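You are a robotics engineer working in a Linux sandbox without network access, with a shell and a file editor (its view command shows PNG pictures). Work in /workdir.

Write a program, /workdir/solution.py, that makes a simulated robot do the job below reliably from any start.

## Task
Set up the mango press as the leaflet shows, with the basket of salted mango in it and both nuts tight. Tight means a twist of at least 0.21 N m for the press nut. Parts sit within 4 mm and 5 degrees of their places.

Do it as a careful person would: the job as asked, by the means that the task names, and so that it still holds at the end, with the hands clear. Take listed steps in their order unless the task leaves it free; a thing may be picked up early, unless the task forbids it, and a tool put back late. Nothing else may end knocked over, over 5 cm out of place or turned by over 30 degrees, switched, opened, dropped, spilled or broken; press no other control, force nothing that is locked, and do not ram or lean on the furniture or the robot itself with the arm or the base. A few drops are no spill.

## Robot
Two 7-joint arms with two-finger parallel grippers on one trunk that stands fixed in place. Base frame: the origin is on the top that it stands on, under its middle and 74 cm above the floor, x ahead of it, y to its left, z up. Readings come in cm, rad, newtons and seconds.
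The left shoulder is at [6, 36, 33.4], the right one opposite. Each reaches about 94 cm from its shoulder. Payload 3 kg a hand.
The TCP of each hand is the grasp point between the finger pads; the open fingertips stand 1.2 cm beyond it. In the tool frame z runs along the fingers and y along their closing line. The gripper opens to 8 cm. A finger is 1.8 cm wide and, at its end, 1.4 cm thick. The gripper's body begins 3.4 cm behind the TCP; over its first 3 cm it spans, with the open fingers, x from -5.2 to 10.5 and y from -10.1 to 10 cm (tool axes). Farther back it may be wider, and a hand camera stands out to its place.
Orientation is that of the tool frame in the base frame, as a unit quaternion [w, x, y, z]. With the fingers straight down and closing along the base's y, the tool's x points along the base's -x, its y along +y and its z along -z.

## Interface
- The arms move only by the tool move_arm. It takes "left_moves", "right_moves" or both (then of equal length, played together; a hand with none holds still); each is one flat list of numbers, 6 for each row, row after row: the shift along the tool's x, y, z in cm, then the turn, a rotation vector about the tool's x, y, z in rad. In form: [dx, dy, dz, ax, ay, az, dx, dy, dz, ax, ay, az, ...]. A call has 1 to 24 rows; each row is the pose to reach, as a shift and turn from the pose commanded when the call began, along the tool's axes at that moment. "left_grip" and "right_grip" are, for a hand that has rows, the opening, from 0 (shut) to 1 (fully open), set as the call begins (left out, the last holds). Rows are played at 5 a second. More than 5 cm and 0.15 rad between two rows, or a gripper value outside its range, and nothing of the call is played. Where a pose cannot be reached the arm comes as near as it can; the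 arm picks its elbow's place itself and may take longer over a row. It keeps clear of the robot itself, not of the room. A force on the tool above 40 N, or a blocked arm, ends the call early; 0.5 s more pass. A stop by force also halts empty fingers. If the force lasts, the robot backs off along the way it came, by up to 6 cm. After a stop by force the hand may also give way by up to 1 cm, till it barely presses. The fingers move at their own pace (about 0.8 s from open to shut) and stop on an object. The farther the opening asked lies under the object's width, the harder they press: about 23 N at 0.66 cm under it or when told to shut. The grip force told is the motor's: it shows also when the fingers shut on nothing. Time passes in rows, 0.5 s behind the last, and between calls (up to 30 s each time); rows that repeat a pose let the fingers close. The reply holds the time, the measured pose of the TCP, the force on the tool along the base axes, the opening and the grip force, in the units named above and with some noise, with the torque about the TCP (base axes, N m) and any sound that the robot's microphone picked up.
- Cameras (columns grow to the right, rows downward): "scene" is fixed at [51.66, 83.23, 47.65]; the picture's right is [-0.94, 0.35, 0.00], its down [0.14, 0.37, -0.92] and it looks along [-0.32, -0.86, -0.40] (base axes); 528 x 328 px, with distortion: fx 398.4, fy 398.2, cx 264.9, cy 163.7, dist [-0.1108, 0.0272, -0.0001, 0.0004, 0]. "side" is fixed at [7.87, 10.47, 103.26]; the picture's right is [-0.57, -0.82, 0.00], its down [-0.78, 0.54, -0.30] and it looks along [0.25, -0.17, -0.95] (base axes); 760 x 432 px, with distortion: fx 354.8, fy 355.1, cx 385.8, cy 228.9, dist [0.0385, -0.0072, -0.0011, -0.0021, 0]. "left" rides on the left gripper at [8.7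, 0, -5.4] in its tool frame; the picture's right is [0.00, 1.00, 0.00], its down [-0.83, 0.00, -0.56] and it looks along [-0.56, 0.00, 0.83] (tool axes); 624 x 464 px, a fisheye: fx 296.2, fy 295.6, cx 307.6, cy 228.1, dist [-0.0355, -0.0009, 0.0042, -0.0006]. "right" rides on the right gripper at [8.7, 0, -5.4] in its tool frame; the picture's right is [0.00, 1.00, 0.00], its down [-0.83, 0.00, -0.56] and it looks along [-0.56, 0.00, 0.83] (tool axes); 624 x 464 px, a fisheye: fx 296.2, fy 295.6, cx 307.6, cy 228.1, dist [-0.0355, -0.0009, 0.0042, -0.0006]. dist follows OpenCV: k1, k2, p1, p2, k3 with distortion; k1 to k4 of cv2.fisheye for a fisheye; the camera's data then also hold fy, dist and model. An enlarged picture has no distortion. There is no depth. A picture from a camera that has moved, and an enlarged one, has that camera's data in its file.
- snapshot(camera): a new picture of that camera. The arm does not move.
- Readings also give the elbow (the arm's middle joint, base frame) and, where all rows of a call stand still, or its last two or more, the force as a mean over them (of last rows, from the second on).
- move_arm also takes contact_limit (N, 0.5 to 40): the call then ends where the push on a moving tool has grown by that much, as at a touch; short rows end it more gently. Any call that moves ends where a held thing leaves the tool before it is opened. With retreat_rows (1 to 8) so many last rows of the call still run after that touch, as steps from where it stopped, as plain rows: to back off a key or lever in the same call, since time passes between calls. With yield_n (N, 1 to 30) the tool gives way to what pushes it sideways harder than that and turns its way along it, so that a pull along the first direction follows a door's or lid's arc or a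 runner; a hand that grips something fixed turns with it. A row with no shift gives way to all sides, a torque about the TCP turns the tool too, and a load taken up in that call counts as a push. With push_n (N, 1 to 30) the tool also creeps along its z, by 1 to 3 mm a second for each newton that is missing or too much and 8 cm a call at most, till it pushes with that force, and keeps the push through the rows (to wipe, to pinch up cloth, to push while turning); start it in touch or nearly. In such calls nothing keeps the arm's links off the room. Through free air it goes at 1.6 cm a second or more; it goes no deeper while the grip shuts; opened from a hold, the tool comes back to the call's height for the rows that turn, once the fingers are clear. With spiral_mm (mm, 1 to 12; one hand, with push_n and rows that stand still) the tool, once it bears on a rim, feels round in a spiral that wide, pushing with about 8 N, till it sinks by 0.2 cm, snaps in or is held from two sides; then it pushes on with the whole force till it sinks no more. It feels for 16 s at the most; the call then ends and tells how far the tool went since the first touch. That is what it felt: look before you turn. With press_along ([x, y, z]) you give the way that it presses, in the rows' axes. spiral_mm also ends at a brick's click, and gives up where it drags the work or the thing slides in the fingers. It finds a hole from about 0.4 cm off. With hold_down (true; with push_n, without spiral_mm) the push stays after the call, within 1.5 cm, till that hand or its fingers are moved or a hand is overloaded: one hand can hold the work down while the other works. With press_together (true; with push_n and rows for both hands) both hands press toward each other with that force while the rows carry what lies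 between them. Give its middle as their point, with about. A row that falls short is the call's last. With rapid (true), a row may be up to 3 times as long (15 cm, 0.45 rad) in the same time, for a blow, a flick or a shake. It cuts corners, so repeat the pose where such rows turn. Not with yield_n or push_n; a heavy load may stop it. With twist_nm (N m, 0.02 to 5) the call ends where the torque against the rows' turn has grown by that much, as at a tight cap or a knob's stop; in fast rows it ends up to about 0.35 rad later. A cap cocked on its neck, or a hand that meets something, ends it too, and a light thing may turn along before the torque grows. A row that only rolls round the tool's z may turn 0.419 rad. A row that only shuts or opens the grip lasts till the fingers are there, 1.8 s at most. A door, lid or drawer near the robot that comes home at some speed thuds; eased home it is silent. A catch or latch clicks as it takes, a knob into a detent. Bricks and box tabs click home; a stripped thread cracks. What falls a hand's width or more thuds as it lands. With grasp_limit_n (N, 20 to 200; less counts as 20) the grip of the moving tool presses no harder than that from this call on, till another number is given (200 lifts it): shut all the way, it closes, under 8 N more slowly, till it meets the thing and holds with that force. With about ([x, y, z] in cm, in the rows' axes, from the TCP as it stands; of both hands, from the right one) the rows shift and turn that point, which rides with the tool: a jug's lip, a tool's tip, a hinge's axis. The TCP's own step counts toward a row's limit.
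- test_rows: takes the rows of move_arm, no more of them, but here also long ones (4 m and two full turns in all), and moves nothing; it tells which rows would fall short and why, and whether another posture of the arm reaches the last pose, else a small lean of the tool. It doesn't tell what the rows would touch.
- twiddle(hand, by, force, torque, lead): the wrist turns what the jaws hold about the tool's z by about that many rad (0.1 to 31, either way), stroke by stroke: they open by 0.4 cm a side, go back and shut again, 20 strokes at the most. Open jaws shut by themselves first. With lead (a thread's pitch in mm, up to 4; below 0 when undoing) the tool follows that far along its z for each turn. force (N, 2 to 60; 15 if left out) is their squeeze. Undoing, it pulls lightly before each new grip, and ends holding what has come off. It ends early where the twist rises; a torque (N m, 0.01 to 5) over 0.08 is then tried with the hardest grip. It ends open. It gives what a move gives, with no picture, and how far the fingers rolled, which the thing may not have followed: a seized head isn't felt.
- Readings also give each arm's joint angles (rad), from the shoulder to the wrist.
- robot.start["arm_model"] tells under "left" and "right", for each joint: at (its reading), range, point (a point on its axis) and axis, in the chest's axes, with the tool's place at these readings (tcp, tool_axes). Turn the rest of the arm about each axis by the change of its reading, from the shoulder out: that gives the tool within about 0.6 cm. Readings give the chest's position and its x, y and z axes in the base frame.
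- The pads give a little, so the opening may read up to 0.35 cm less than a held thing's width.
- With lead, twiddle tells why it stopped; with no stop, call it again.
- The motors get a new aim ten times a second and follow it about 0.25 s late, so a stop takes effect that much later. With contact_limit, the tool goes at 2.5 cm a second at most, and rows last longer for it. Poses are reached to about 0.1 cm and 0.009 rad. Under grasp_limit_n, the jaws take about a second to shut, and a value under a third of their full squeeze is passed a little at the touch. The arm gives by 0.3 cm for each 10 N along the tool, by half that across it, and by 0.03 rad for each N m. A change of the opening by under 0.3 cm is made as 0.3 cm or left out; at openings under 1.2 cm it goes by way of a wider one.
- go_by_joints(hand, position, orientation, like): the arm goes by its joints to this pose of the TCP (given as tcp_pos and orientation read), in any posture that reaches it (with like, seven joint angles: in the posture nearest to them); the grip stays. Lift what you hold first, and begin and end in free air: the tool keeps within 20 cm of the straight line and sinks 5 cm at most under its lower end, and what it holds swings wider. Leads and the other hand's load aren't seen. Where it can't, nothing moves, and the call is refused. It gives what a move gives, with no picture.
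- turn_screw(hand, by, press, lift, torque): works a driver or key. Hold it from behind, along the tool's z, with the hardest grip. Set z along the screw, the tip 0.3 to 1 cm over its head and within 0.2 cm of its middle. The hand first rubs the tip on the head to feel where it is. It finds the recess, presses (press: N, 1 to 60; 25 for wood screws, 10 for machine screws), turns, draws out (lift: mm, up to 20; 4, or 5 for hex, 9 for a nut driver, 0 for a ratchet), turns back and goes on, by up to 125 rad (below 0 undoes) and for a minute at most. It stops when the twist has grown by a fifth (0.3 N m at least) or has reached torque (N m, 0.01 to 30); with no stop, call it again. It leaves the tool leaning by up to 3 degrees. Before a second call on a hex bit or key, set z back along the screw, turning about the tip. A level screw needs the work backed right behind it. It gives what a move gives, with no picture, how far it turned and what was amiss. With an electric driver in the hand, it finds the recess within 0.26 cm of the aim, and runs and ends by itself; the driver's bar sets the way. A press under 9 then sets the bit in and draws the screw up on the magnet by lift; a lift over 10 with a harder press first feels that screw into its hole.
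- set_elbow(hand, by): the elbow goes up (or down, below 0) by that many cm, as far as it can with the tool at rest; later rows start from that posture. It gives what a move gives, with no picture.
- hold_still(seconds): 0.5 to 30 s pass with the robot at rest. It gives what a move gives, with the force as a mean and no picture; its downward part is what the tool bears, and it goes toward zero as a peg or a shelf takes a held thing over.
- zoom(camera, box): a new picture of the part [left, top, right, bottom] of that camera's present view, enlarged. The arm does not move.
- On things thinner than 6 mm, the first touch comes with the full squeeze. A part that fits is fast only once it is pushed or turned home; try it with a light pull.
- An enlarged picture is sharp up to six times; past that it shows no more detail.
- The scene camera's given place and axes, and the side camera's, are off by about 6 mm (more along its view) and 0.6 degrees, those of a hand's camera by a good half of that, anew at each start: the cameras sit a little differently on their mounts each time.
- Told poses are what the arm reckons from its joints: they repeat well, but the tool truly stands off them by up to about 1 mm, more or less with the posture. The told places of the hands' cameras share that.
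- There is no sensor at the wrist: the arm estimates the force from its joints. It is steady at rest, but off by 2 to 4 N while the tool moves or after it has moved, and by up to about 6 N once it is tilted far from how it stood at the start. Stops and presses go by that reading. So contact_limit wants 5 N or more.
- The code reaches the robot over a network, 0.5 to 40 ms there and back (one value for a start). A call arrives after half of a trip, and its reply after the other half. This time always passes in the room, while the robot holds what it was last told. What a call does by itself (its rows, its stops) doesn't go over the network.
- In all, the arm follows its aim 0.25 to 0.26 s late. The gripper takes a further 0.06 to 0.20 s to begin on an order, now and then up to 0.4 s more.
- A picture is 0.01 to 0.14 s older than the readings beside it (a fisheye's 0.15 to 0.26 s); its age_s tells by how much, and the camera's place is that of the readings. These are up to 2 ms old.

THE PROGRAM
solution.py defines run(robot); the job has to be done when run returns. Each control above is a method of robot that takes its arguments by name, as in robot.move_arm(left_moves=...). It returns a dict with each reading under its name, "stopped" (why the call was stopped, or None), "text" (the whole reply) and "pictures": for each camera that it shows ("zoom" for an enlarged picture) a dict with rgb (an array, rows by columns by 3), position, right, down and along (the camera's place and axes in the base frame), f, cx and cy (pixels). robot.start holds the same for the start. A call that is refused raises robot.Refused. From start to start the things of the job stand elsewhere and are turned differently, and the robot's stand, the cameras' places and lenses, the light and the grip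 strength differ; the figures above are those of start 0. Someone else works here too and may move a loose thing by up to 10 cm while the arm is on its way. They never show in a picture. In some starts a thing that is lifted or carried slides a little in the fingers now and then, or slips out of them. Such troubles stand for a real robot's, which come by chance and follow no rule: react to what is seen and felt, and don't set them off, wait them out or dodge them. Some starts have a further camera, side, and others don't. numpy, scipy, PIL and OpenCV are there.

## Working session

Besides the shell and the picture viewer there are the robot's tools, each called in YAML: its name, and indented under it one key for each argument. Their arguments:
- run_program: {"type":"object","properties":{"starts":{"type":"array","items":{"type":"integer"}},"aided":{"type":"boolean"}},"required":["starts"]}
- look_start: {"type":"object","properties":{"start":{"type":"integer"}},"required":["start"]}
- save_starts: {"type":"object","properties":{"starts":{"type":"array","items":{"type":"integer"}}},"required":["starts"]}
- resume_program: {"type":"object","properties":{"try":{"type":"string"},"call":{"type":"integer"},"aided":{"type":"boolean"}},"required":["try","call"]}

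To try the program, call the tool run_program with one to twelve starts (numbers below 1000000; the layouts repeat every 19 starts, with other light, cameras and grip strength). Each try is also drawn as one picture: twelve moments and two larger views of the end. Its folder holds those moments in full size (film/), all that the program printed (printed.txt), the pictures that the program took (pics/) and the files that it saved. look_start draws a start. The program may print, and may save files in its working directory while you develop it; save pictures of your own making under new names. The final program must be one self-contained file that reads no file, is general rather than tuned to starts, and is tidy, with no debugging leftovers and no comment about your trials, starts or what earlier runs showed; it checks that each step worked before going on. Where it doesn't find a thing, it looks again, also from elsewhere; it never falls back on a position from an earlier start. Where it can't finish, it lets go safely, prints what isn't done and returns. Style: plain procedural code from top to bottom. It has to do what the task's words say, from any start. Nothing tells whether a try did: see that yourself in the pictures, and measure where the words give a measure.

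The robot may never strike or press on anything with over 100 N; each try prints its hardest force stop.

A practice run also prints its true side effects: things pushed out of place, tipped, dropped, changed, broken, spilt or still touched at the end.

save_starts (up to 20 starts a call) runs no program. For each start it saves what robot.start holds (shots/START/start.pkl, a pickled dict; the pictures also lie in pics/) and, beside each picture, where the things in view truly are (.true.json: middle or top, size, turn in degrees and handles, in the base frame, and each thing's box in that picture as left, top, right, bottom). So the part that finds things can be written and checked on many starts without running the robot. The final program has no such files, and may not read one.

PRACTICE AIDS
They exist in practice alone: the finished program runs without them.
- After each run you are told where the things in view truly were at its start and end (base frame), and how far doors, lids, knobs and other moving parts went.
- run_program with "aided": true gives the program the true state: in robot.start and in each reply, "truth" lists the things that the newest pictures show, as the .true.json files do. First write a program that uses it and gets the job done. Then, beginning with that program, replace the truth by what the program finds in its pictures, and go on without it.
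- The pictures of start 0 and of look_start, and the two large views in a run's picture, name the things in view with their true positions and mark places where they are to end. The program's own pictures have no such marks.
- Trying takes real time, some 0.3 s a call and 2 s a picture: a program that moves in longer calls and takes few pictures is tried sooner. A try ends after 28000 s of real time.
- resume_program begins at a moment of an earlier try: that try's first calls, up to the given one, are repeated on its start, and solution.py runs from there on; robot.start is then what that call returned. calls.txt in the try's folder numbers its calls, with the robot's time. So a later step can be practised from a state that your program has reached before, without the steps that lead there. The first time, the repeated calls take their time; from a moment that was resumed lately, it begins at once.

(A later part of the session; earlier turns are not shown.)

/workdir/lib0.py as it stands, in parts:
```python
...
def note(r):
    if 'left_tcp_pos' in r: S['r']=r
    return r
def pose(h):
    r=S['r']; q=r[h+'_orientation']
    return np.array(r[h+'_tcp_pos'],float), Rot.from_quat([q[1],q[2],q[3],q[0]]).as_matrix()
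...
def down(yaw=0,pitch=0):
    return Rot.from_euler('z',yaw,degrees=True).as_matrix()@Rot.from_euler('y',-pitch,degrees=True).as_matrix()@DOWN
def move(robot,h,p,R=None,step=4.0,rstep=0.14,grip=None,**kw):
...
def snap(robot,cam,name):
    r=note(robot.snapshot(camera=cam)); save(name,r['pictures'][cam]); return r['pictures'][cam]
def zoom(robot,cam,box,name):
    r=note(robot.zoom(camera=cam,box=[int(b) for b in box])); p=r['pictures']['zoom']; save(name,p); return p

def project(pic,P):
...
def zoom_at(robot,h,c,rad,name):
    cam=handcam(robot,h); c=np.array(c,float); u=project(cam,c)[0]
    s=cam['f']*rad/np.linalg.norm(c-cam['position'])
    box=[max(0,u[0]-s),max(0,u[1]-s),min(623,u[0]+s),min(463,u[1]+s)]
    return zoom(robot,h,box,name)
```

run_program:
  starts: [0]
  aided: true

```text
start 0: the program ran to its end; ended at 29 s after 40 calls; force stops 0; side effects: none; picture: runs/003_start0/film.png
truly, at the start (base frame, cm): brine dish middle [38.2, 22.8, 2.1], turned -90.0 degrees; mango basket middle [38.8, -16.2, 4.3], turned -90.0 degrees; pressing plate middle [26.0, 23.5, 2.3], turned 113.0 degrees; pressure block middle [41.0, 32.1, 3.5], turned -174.0 degrees; press bar middle [23.8, -18.9, 1.6], turned -90.0 degrees; press nut middle [28.8, -26.6, 1.5], turned 44.0 degrees; press nut middle [41.6, -27.4, 1.5], turned -121.0 degrees; mango press leaflet middle [58.2, 4.0, 13.3], turned -86.0 degrees; press bed middle [33.0, 3.3, 8.6], turned -90.0 degrees
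truly, at the end (base frame, cm): brine dish middle [38.2, 22.8, 2.1], turned -90.0 degrees; mango basket middle [38.8, -16.2, 4.3], turned -90.0 degrees; pressing plate middle [26.0, 23.5, 2.3], turned 113.0 degrees; pressure block middle [41.0, 32.1, 3.5], turned -174.0 degrees; press bar middle [23.8, -18.9, 1.6], turned -90.0 degrees; press nut middle [28.8, -26.6, 1.5], turned 44.0 degrees; press nut middle [41.6, -27.4, 1.5], turned -121.0 degrees; press bed middle [33.0, 3.3, 8.6], turned -90.0 degrees; press work board middle [33.0, 3.3, 0.4], turned -90.0 degrees; mango press leaflet middle [58.2, 4.0, 13.3], turned -86.0 degrees
left -> [38. 28. 34.] got [38.02, 27.94, 33.98] None F [1.7, 1.2, -1.4] T [-0.13, 0.13, -0.06] o 8.0 0.1 pics []
right -> [ 38. -35.  34.] got [37.99, -35.01, 34.0] None F [0.7, 1.1, 0.3] T [-0.21, -0.05, -0.14] o 8.0 0.0 pics []
left -> [48.   3.3 36. ] got [48.0, 3.43, 36.05] None F [-0.9, 0.4, -0.2] T [-0.08, -0.12, -0.02] o 8.0 0.1 pics []
left -> [48.   3.3 36. ] got [48.01, 3.22, 35.97] None F [0.5, 1.1, -2.4] T [-0.11, -0.1, -0.32] o 8.0 0.0 pics []
left -> [38.   3.3 30. ] got [37.96, 3.29, 29.94] None F [-0.6, 0.6, -1.5] T [-0.11, -0.03, 0.03] o 8.0 0.1 pics []
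left -> [38.  10.8 24. ] got [37.97, 10.84, 24.04] None F [0.4, -0.8, -1.7] T [-0.02, 0.02, 0.05] o 8.0 0.0 pics []
left -> [42.  22.8 20. ] got [41.91, 22.83, 20.0] None F [-2.2, -1.7, -0.3] T [0.1, -0.22, -0.04] o 8.0 0.1 pics []
left -> [32. 32. 20.] got [32.07, 32.05, 20.08] None F [1.4, -0.7, -0.6] T [0.01, 0.16, -0.03] o 8.0 0.1 pics []
left -> [32. 42. 14.] got [32.13, 34.36, 18.61] None F [0.2, -1.2, -1.4] T [0.01, 0.01, 0.06] o 8.0 0.0 pics []
left -> [32. 42.  9.] got [32.12, 34.35, 18.61] None F [-0.2, -1.3, -1.4] T [0.02, -0.03, 0.06] o 8.0 0.0 pics []
left -> [32. 36. 30.] got [31.95, 36.06, 30.0] None F [-0.9, -1.9, -2.3] T [0.09, -0.16, 0.01] o 8.0 0.1 pics []
right -> [ 42.  -16.2  24. ] got [42.01, -16.18, 23.96] None F [-0.7, -0.7, 0.4] T [0.01, -0.33, -0.06] o 8.0 0.1 pics []
right -> [ 31. -22.  18.] got [31.02, -22.01, 17.97] None F [-0.5, 0.5, 1.3] T [-0.12, -0.16, -0.06] o 8.0 0.1 pics []
right -> [ 31. -22.  26.] got [30.97, -22.04, 26.06] None F [0.4, 1.3, -1.2] T [-0.16, 0.04, -0.14] o 8.0 0.0 pics []
right -> [27.  0. 26.] got [26.95, 0.05, 25.94] None F [0.6, -0.3, 0.1] T [0.0, -0.16, -0.06] o 8.0 0.1 pics []
right -> [24.  0. 16.] got [24.08, -0.04, 16.02] None F [0.5, 0.1, 1.7] T [-0.06, -0.06, 0.03] o 8.0 0.2 pics []
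right -> [24.  0. 26.] got [24.07, -0.01, 25.96] None F [0.3, 1.0, -1.0] T [-0.22, -0.06, -0.15] o 8.0 0.1 pics []
```

```bash
cd /workdir; cat > mont.py <<'E'
import cv2,numpy as np,sys
d=sys.argv[1]; n=int(sys.argv[2]); names=sys.argv[3:]
ims=[]
for a in names:
    im=cv2.imread(f'{d}/{a}.png')
    if im is None: im=np.zeros((624,624,3),np.uint8)
    im=np.ascontiguousarray(im[::-1,::-1])
    im=cv2.copyMakeBorder(im,0,max(0,624-im.shape[0]),0,max(0,624-im.shape[1]),0)[:624,:624].copy()
    cv2.putText(im,a,(5,20),0,0.7,(0,255,255),2); ims.append(im)
while len(ims)%n: ims.append(np.zeros_like(ims[0]))
cv2.imwrite('m.png',np.vstack([np.hstack(ims[i:i+n]) for i in range(0,len(ims),n)]))
E
python3 mont.py runs/003_start0 3 leaf4 bed_top post_top dish_top plate_top block_top basket_top nut_top1 bar_top; cp m.png m2.png; python3 mont.py runs/003_start0 3 l3 dish_side plate_side block_side nut_top2 basket_side r3 bed_front post_front
```

```text
(no output)
```

View /workdir/m2.png

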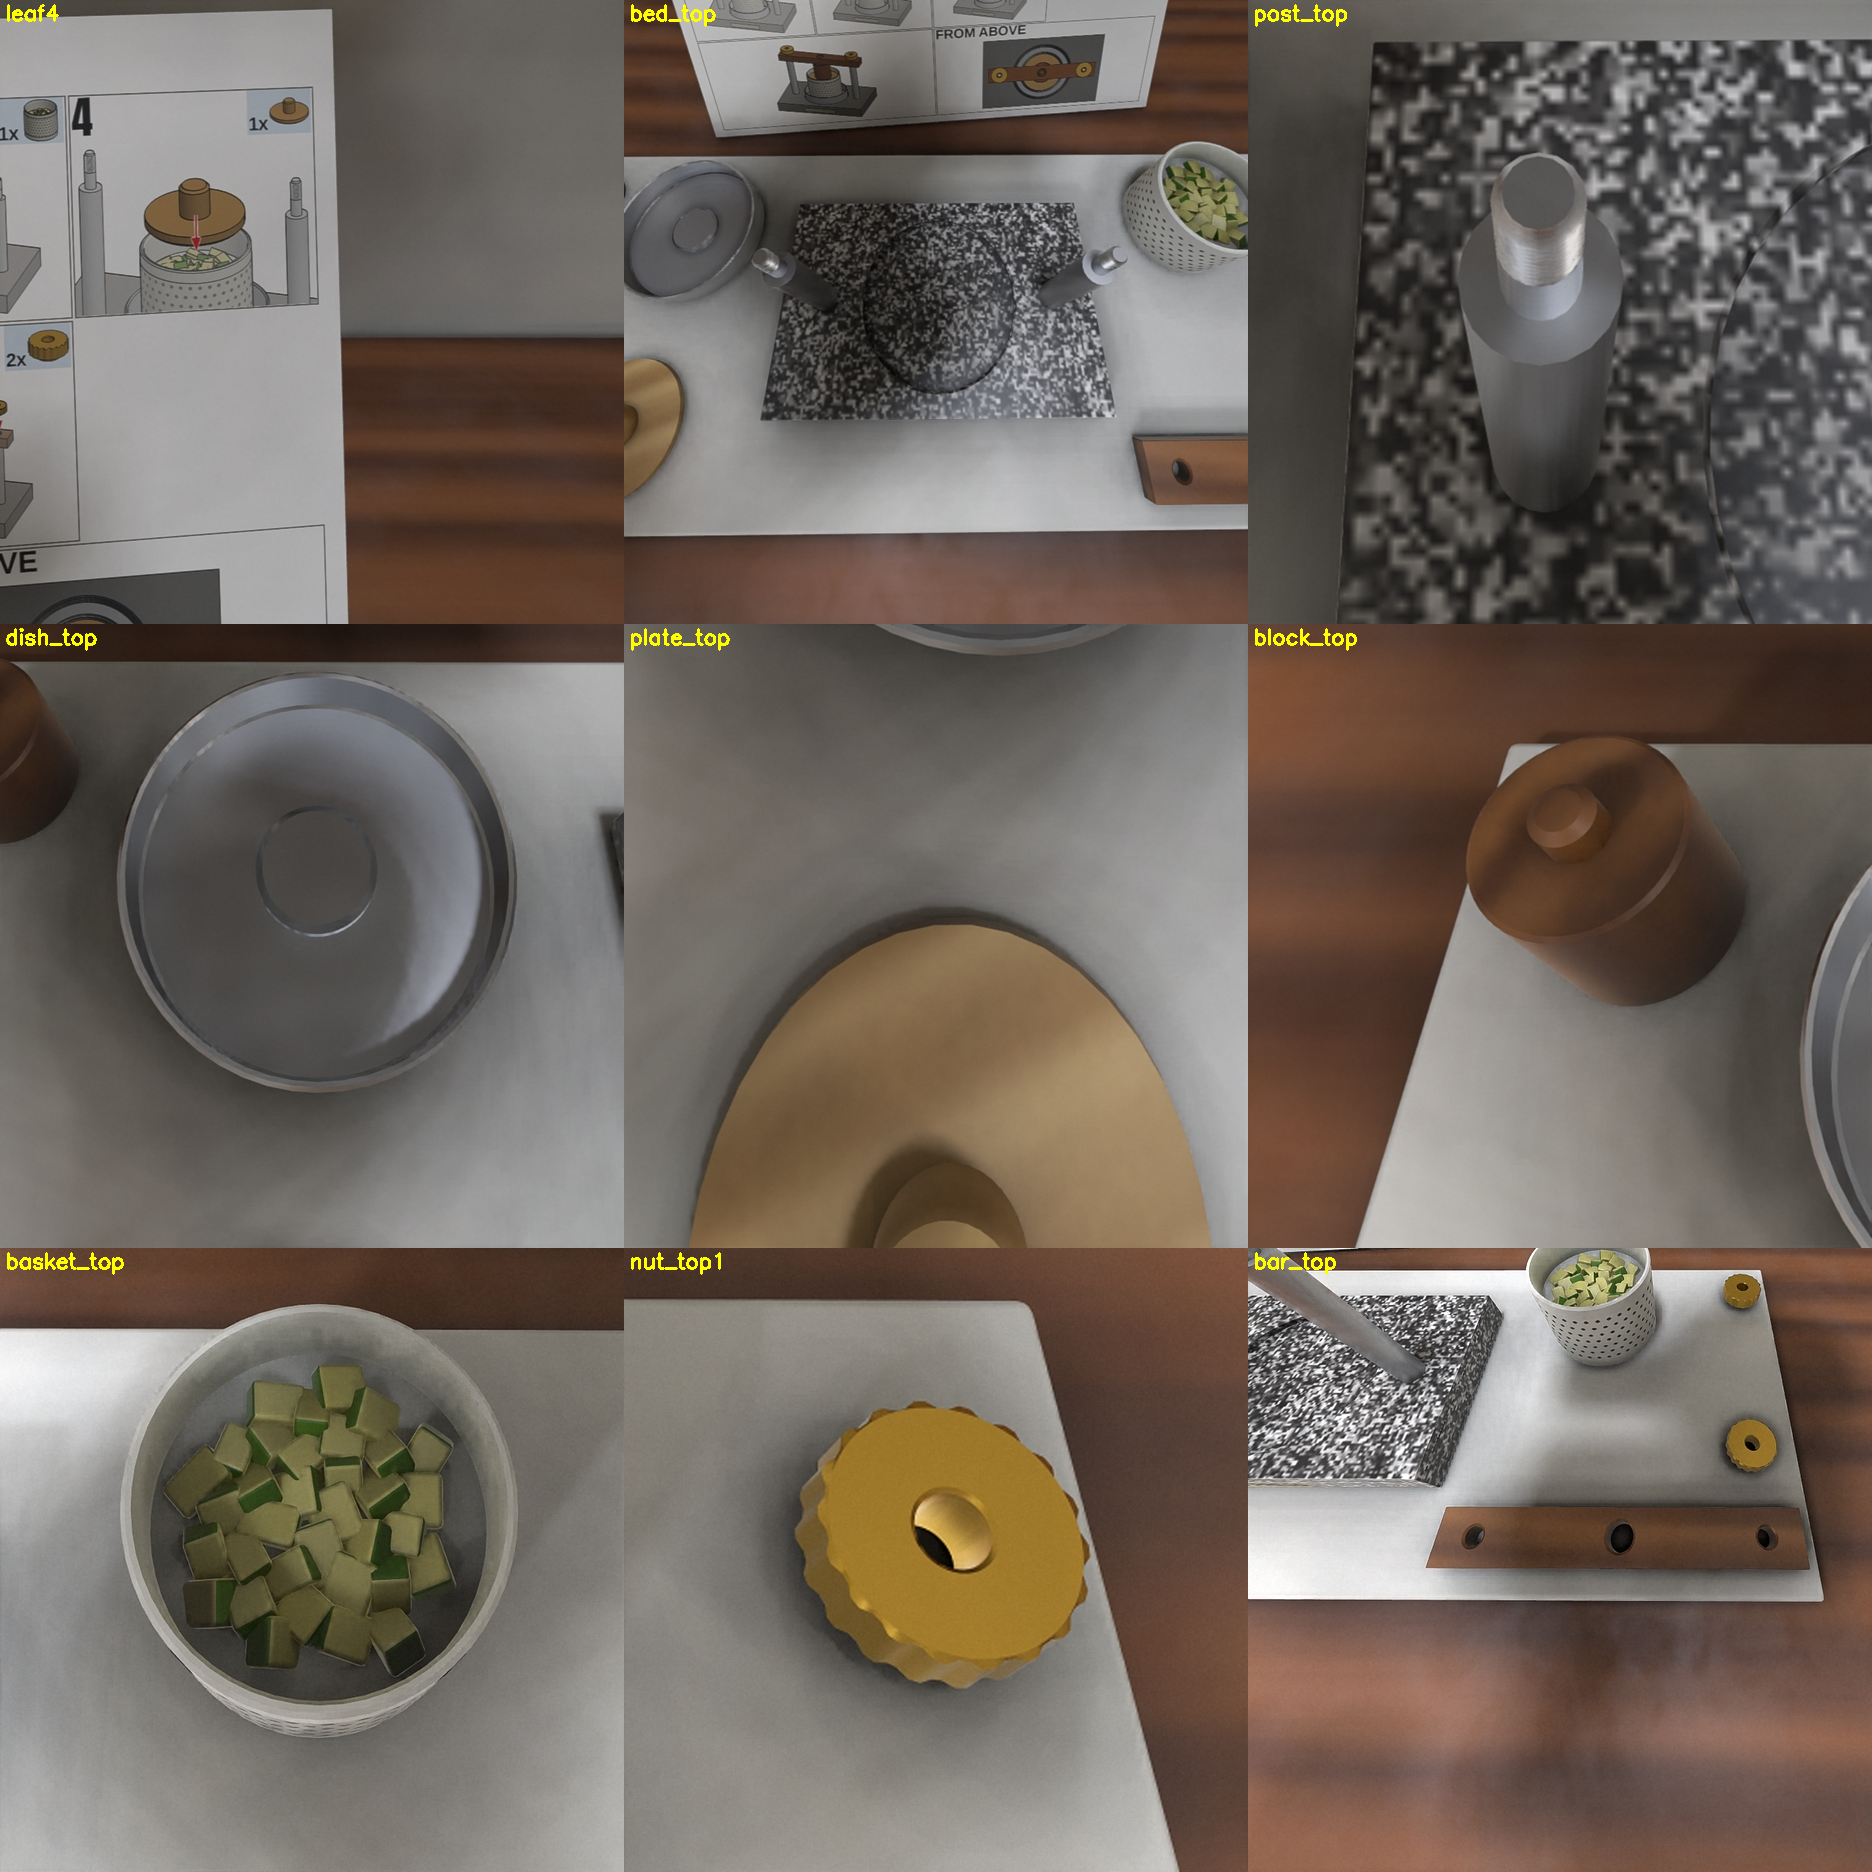

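View /workdir/m.png

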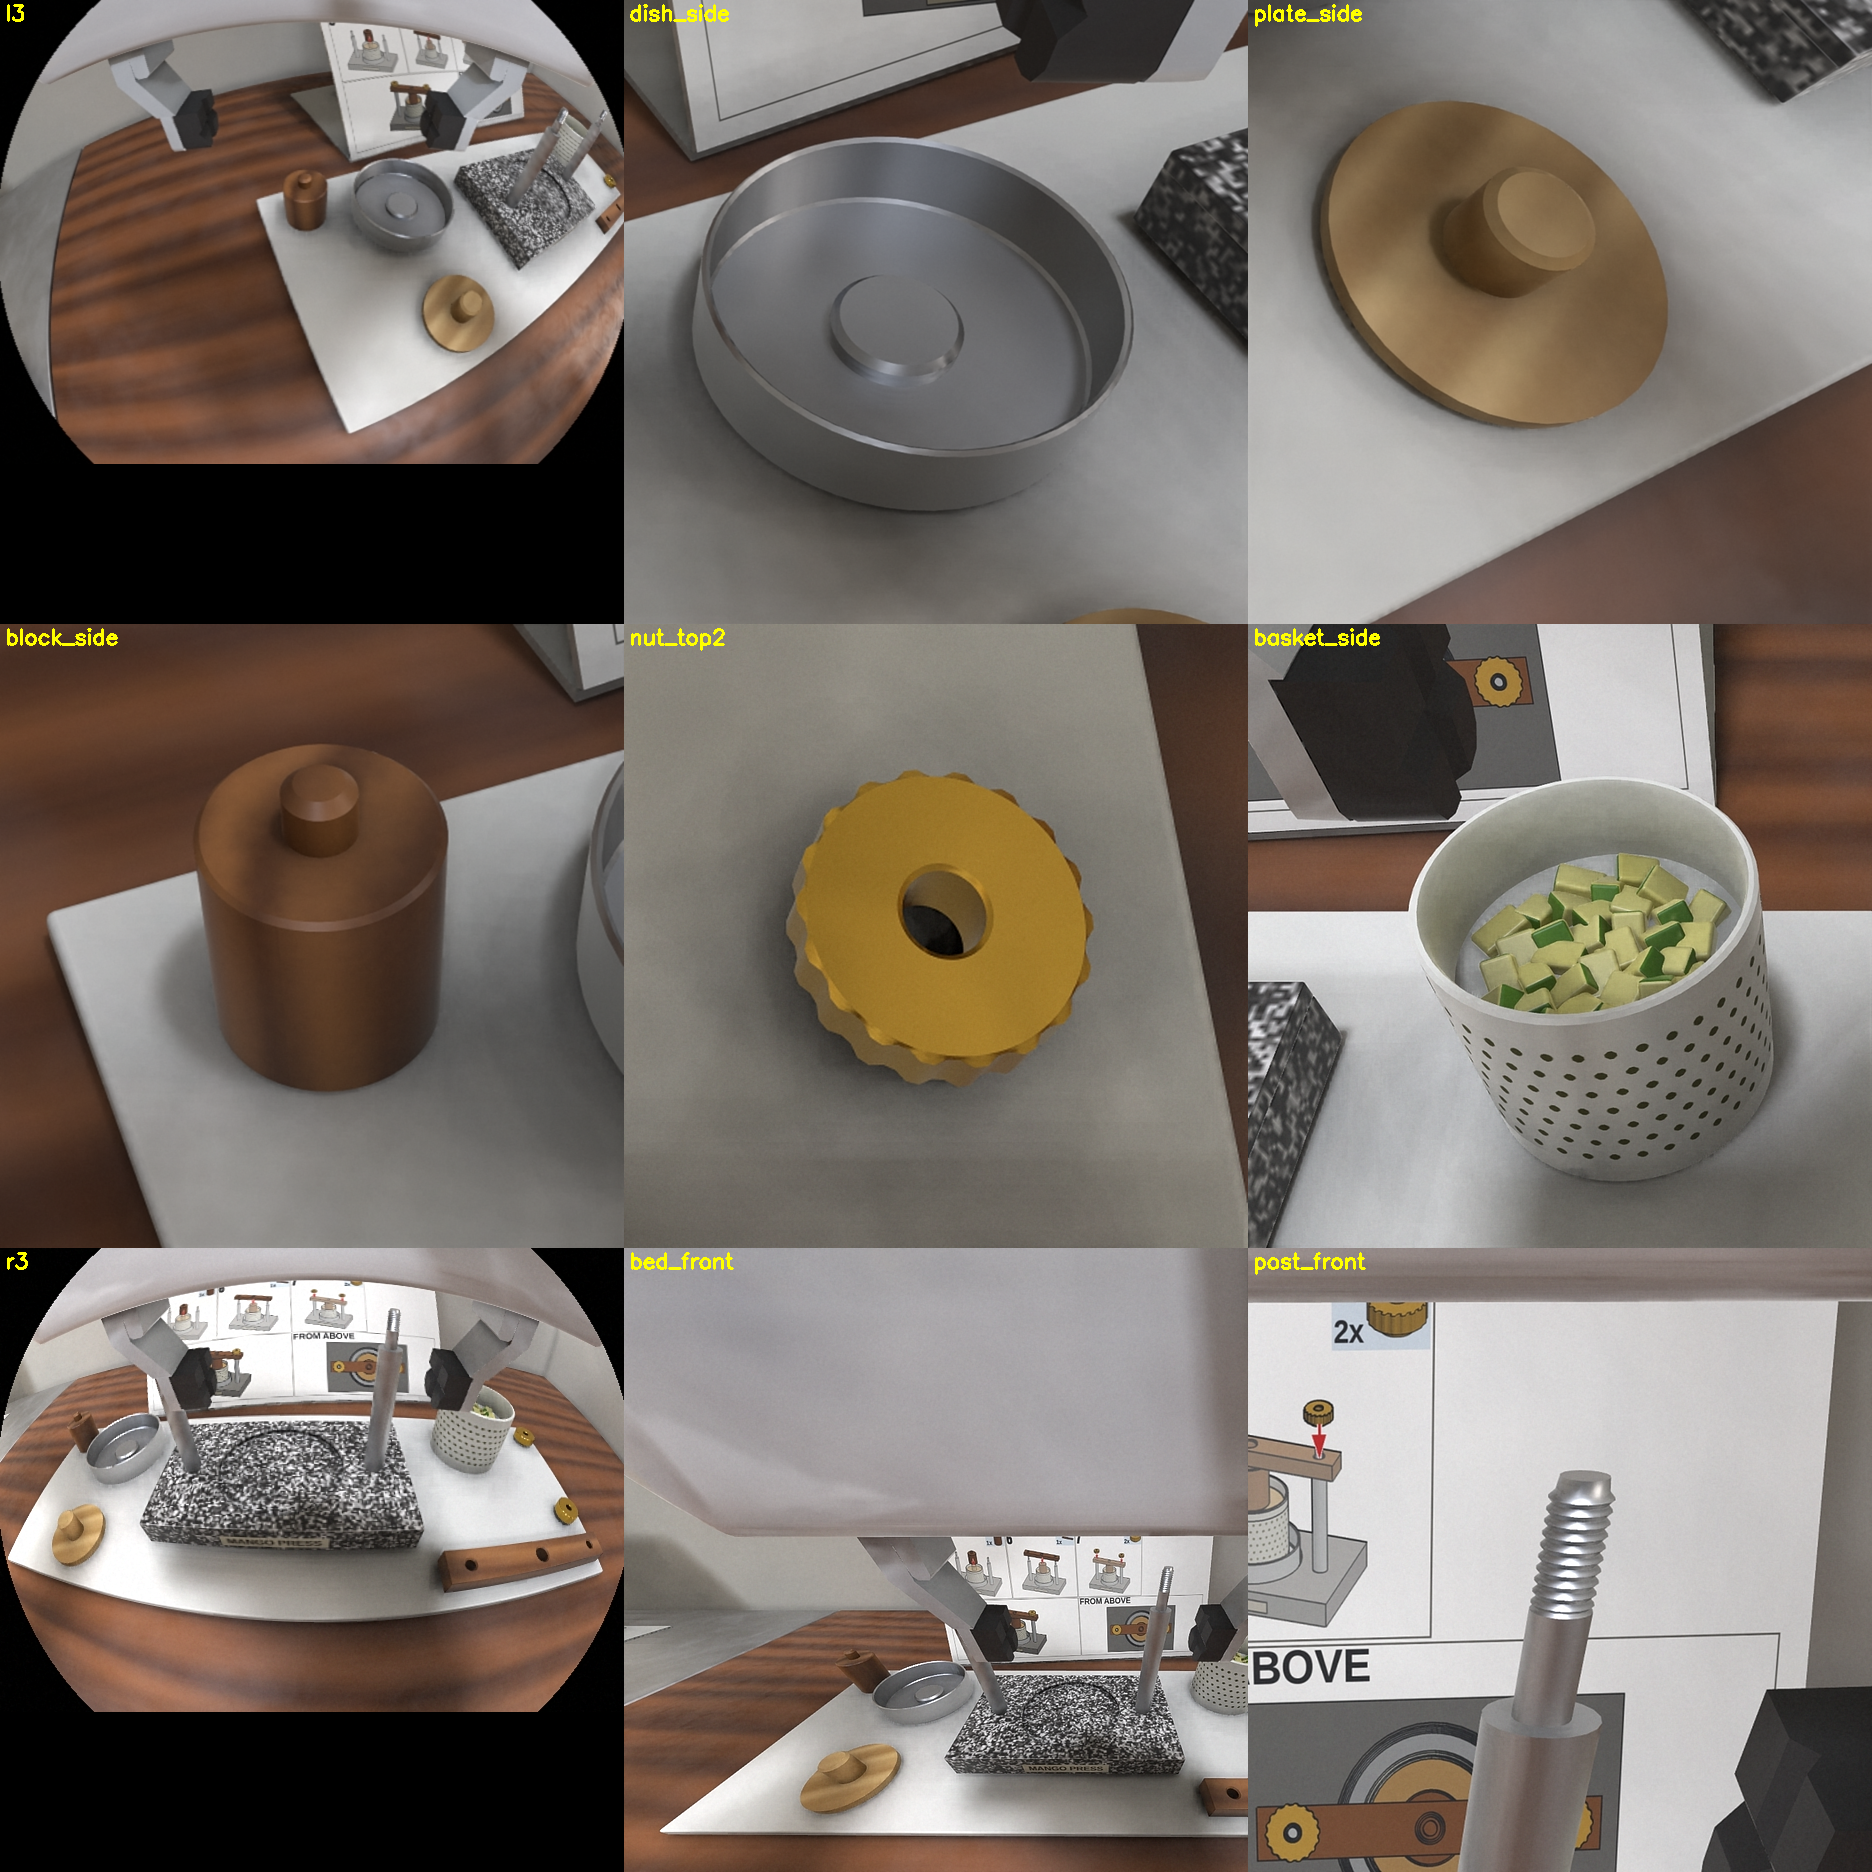

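```bash
cd /workdir; cat > meas.py <<'E'
import numpy as np,cv2,pickle
from lib0 import project
def load(p): return pickle.load(open(p+'.pkl','rb'))
def ortho(pic,o,u,v,half,n=600,grid=1.0):
    o,u,v=map(lambda a:np.array(a,float),(o,u,v))
    t=np.linspace(-half,half,n); A,B=np.meshgrid(t,-t)
    P=o+A[...,None]*u+B[...,None]*v
    uv=project(pic,P.reshape(-1,3)).reshape(n,n,2).astype(np.float32)
    im=cv2.remap(np.ascontiguousarray(pic['rgb'][:,:,::-1]),uv[...,0],uv[...,1],cv2.INTER_LINEAR)
    if grid:
        ov=im.copy()
        for k in range(-int(half/grid),int(half/grid)+1):
            c=int(round((k*grid+half)/(2*half)*(n-1)))
            cv2.line(ov,(c,0),(c,n),(0,255,255) if k==0 else (255,255,0),1); cv2.line(ov,(0,c),(n,c),(0,255,255) if k==0 else (255,255,0),1)
        im=cv2.addWeighted(im,.75,ov,.25,0)
    return im
def vert(pic,o,half,**k):
    d=np.array(o,float)-pic['position']; d[2]=0; d/=np.linalg.norm(d)
    return ortho(pic,o,[d[1],-d[0],0],[0,0,1],half,**k)
def top(pic,o,half,**k): return ortho(pic,o,[0,-1,0],[1,0,0],half,**k)
def sheet(ims,n,name='m.png'):
    ims=list(ims)
    while len(ims)%n: ims.append(np.zeros_like(ims[0]))
    cv2.imwrite(name,np.vstack([np.hstack(ims[i:i+n]) for i in range(0,len(ims),n)]))
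E
python3 - <<'E'
from meas import *
d='runs/003_start0/'
sheet([vert(load(d+'post_front'),[33,-4.3,15],3,grid=.5),
 top(load(d+'bed_top'),[33,3.3,3.2],12),
 top(load(d+'bar_top'),[23.8,-18.9,2.4],12),
 vert(load(d+'plate_side'),[26,23.5,2.8],4,grid=.5),
 vert(load(d+'block_side'),[41,32.1,3.8],4,grid=.5),
 top(load(d+'basket_top'),[38.8,-16.2,7.8],5,grid=.5)],3)
E
```

```text
(no output)
```

View /workdir/m.png

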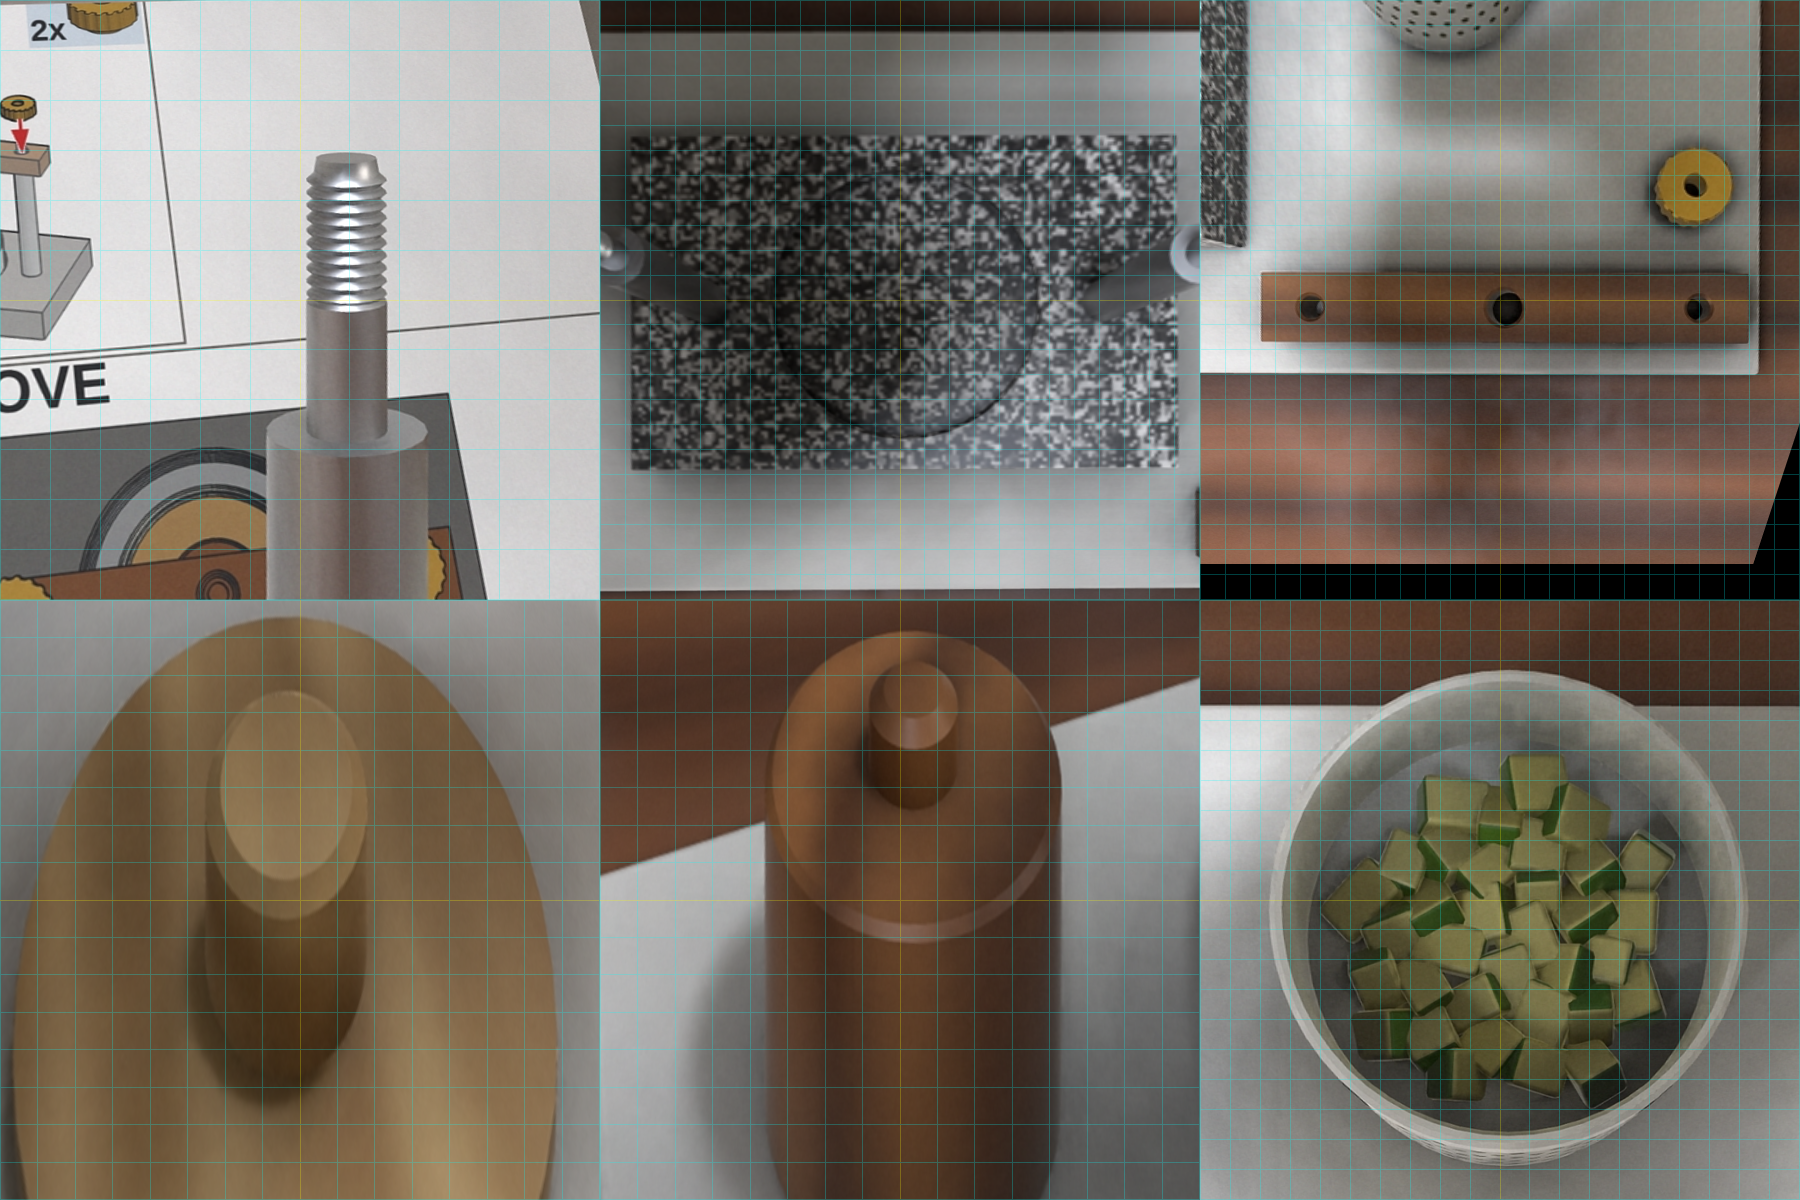

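```bash
cd /workdir; cat lib0.py > solution.py; cat >> solution.py <<'E'
def test(robot,h,ps):
    p0,R0=pose(h); rows=[]
    for p,R in ps:
        rows+=list(R0.T@(np.array(p)-p0))+list(Rot.from_matrix(R0.T@R).as_rotvec())
    return robot.test_rows(**{h+'_moves':[float(x) for x in rows]})
def run(robot):
    note(robot.start)
    for h,y in (('left',28),('right',-25)):
        r=move(robot,h,[38,y,30],down())
    for ps in ([([32,42,14],down(-90))],[([32,42,14],down(90))],[([21,22,25],down(0)),([21,22,3],down(0))],[([17,18,25],down(0)),([17,18,3],down(0))],[([18.8,-22,25],down(90)),([18.8,-22,3],down(90))]):
        r=test(robot,'left',ps); print({k:v for k,v in r.items()})
    move(robot,'left',[36,18,26],down(0))
    move(robot,'right',[36,-12,30],down(90))
    r=move(robot,'right',[36,-12,30],down(90,45)); print(r['text'])
    snap(robot,'right','g0')
    zoom_at(robot,'right',[36,18,33],16,'g1')
    move(robot,'left',[36,18,26],down(-90))
    zoom_at(robot,'right',[36,18,33],16,'g2')
    move(robot,'left',[36,18,26],down(0))
    move(robot,'left',[36,18,26],down(90))
    zoom_at(robot,'right',[36,18,33],16,'g3')
    zoom_at(robot,'right',[36,18,27],6,'g4')
    move(robot,'left',[36,18,26],down(90),grip=0.25)
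    zoom_at(robot,'right',[36,18,27],4,'g5')
    zoom(robot,'left',[220,250,400,430],'g6')
    move(robot,'left',[36,18,26],down(0),grip=0)
    zoom(robot,'left',[220,250,400,430],'g7')
    zoom_at(robot,'right',[36,18,27],4,'g8')
E
```

```text
(no output)
```

run_program:
  starts: [0]

```text
start 0: the program ran to its end; ended at 24 s after 24 calls; force stops 0; side effects: none; picture: runs/004_start0/film.png
truly, at the start (base frame, cm): brine dish middle [38.2, 22.8, 2.1], turned -90.0 degrees; mango basket middle [38.8, -16.2, 4.3], turned -90.0 degrees; pressing plate middle [26.0, 23.5, 2.3], turned 113.0 degrees; pressure block middle [41.0, 32.1, 3.5], turned -174.0 degrees; press bar middle [23.8, -18.9, 1.6], turned -90.0 degrees; press nut middle [28.8, -26.6, 1.5], turned 44.0 degrees; press nut middle [41.6, -27.4, 1.5], turned -121.0 degrees; mango press leaflet middle [58.2, 4.0, 13.3], turned -86.0 degrees; press bed middle [33.0, 3.3, 8.6], turned -90.0 degrees
truly, at the end (base frame, cm): brine dish middle [38.2, 22.8, 2.1], turned -90.0 degrees; mango basket middle [38.8, -16.2, 4.3], turned -90.0 degrees; pressing plate middle [26.0, 23.5, 2.3], turned 113.0 degrees; pressure block middle [41.0, 32.1, 3.5], turned -174.0 degrees; press bar middle [23.8, -18.9, 1.6], turned -90.0 degrees; press nut middle [28.8, -26.6, 1.5], turned 44.0 degrees; press nut middle [41.6, -27.4, 1.5], turned -121.0 degrees; press bed middle [33.0, 3.3, 8.6], turned -90.0 degrees; press work board middle [33.0, 3.3, 0.4], turned -90.0 degrees; mango press leaflet middle [58.2, 4.0, 13.3], turned -86.0 degrees
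r posture of the arm reaches the last pose)', 'pictures': {}}
{'stopped': None, 'text': 'left hand would fall short: row 1, 2 (row 1: the arm would meet the other arm; short by 11.1 cm and 0.314 rad; another posture of the arm reaches the last pose)', 'left hand would fall short': 'row 1, 2 (row 1: the arm would meet the other arm; short by 11.1 cm and 0.314 rad; another posture of the arm reaches the last pose)', 'pictures': {}}
left -> [36. 18. 26.] got [35.9, 18.09, 25.94] None F [0.8, 2.7, 1.4] T [-0.37, 0.05, 0.02] o 8.0 0.1 pics []
right -> [ 36. -12.  30.] got [35.92, -11.99, 30.06] None F [-0.3, -0.9, -0.1] T [-0.1, -0.12, -0.06] o 8.0 0.1 pics []
right -> [ 36. -12.  30.] got [36.15, -12.13, 29.78] stopped in row 6 (right hand): the arm was blocked (forearm on something outside); the commanded pose is now the measured one F [-1.4, 3.1, 1.1] T [-0.38, -0.13, -0.12] o 8.0 0.1 pics []
time_s: 10.6
left_tcp_pos: [35.96, 18.06, 25.99]
left_orientation: [0.0, 0.0, 1.0, 0.0]
left_wrist_force: [0.2, 2.1, 0.8]
left_wrist_torque: [-0.34, -0.01, 0.02]
left_opening: 8.0
left_gripper_force: 0.0
left_joint angles: [0.307, -0.539, 0.244, 2.786, 0.161, 0.887, 0.415]
left_elbow: [-3.5, 36.89, 64.58]
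right_tcp_pos: [36.15, -12.13, 29.78]
right_orientation: [0.247, -0.66, 0.664, 0.249]
right_wrist_force: [-1.4, 3.1, 1.1]
right_wrist_torque: [-0.38, -0.13, -0.12]
right_opening: 8.0
right_gripper_force: 0.1
right_joint angles: [0.927, -0.654, -0.433, 2.876, 0.665, 0.588, -1.548]
right_elbow: [0.81, -48.69, 63.01]
right joints allow a turn about the tool's z of: [3.84, -3.316]
the right forearm leant on something, up to 103 N
chest position: [-0.0, 0.01, 33.41]
chest axes: [[1.0, 0.0, 0.0], [0.0, 1.0, 0.0], [0.0, 0.0, 1.0]]
hardest press of base, trunk or arm so far: 82 N
stops so far: 1
stopped in row 6 (right hand): the arm was blocked (forearm on something outside); the commanded pose is now the measured one
left -> [36. 18. 26.] got [35.97, 17.96, 25.95] None F [-2.7, 0.4, -0.5] T [-0.08, -0.24, -0.01] o 8.0 0.1 pics []
left -> [36. 18. 26.] got [35.99, 18.05, 26.0] None F [-0.8, 0.1, -2.5] T [-0.1, -0.12, -0.02] o 8.0 0.2 pics []
left -> [36. 18. 26.] got [36.07, 17.98, 26.04] None F [-1.4, -1.0, -1.8] T [0.04, -0.21, 0.08] o 8.0 0.0 pics []
left -> [36. 18. 26.] got [35.98, 18.03, 26.0] None F [-1.2, 0.8, -0.9] T [-0.18, -0.17, -0.03] o 2.0 0.0 pics []
left -> [36. 18. 26.] got [35.99, 18.03, 25.97] None F [-0.3, -2.5, 0.9] T [0.2, 0.0, -0.01] o 0.0 17.8 pics []
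```

```bash
cd /workdir; head -c 3000 runs/004_start0/printed.txt | cut -c1-420; ls runs/004_start0/film; python3 mont.py runs/004_start0 3 g0 g1 g2 g3 g4 g5 g6 g7 g8
```

```text
left -> [38. 28. 30.] got [37.91, 27.97, 29.93] None F [1.5, 0.8, -1.1] T [-0.1, 0.1, -0.06] o 8.0 0.0 pics []
right -> [ 38. -25.  30.] got [37.97, -25.0, 29.93] None F [0.2, -0.6, -0.1] T [-0.05, -0.09, -0.07] o 8.0 0.2 pics []
{'stopped': None, 'text': 'every row is in reach', 'every row is in reach': '', 'pictures': {}}
{'stopped': None, 'text': 'every row is in reach', 'every row is in reach': '', 'pictures': {}}
{'stopped': None, 'text': "left hand would fall short: row 1, 2 (row 1: the arm would meet the robot's body; short by 2.8 cm and 0.0 rad; another posture of the arm reaches the last pose)", 'left hand would fall short': "row 1, 2 (row 1: the arm would meet the robot's body; short by 2.8 cm and 0.0 rad; another posture of the arm reaches the last pose)", 'pictures': {}}
{'stopped': None, 'text': 'left hand would fall short: row 1, 2 (row 1: joint 2, 4 at its end (1 is at the shoulder); short by 2.1 cm and 0.0 rad; another posture of the arm reaches the last pose)', 'left hand would fall short': 'row 1, 2 (row 1: joint 2, 4 at its end (1 is at the shoulder); short by 2.1 cm and 0.0 rad; another posture of the arm reaches the last pose)', 'pictures': {}}
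{'stopped': None, 'text': 'left hand would fall short: row 1, 2 (row 1: the arm would meet the other arm; short by 11.1 cm and 0.314 rad; another posture of the arm reaches the last pose)', 'left hand would fall short': 'row 1, 2 (row 1: the arm would meet the other arm; short by 11.1 cm and 0.314 rad; another posture of the arm reaches the last pose)', 'pictures': {}}
left -> [36. 18. 26.] got [35.9, 18.09, 25.94] None F [0.8, 2.7, 1.4] T [-0.37, 0.05, 0.02] o 8.0 0.1 pics []
right -> [ 36. -12.  30.] got [35.92, -11.99, 30.06] None F [-0.3, -0.9, -0.1] T [-0.1, -0.12, -0.06] o 8.0 0.1 pics []
right -> [ 36. -12.  30.] got [36.15, -12.13, 29.78] stopped in row 6 (right hand): the arm was blocked (forearm on something outside); the commanded pose is now the measured one F [-1.4, 3.1, 1.1] T [-0.38, -0.13, -0.12] o 8.0 0.1 pics []
time_s: 10.6
left_tcp_pos: [35.96, 18.06, 25.99]
left_orientation: [0.0, 0.0, 1.0, 0.0]
left_wrist_force: [0.2, 2.1, 0.8]
left_wrist_torque: [-0.34, -0.01, 0.02]
left_opening: 8.0
left_gripper_force: 0.0
left_joint angles: [0.307, -0.539, 0.244, 2.786, 0.161, 0.887, 0.415]
left_elbow: [-3.5, 36.89, 64.58]
right_tcp_pos: [36.15, -12.13, 29.78]
right_orientation: [0.247, -0.66, 0.664, 0.249]
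right_wrist_force: [-1.4, 3.1, 1.1]
right_wrist_torque: [-0.38, -0.13, -0.12]
right_opening: 8.0
right_gripper_force: 0.1
right_joint angles: [0.927, -0.654, -0.433, 2.876, 0.665, 0.588, -1.548]
right_elbow: [0.81, -48.69, 63.01]
right joints allow a turn about the tool's z of: [3.84, -3.316]
the right forearm leant on something, up to 103 N
chest position: [-0.0, 0.01, 33.41]
chest axes: [[1.0, 0.0, 0.0], [0.0, 1.0, 0.0], [0.0, 0.0, 1.0]]
hardest press of base, trunk or arm so far: 82 N
stops so far: 1
stopped in row 6 (right hand): the arm was blocked (forearm on something
00_0s.png
01_0s.png
02_8s.png
03_8s.png
04_8s.png
05_14s.png
06_14s.png
07_20s.png
08_20s.png
09_20s.png
10_24s.png
11_24s.png
```

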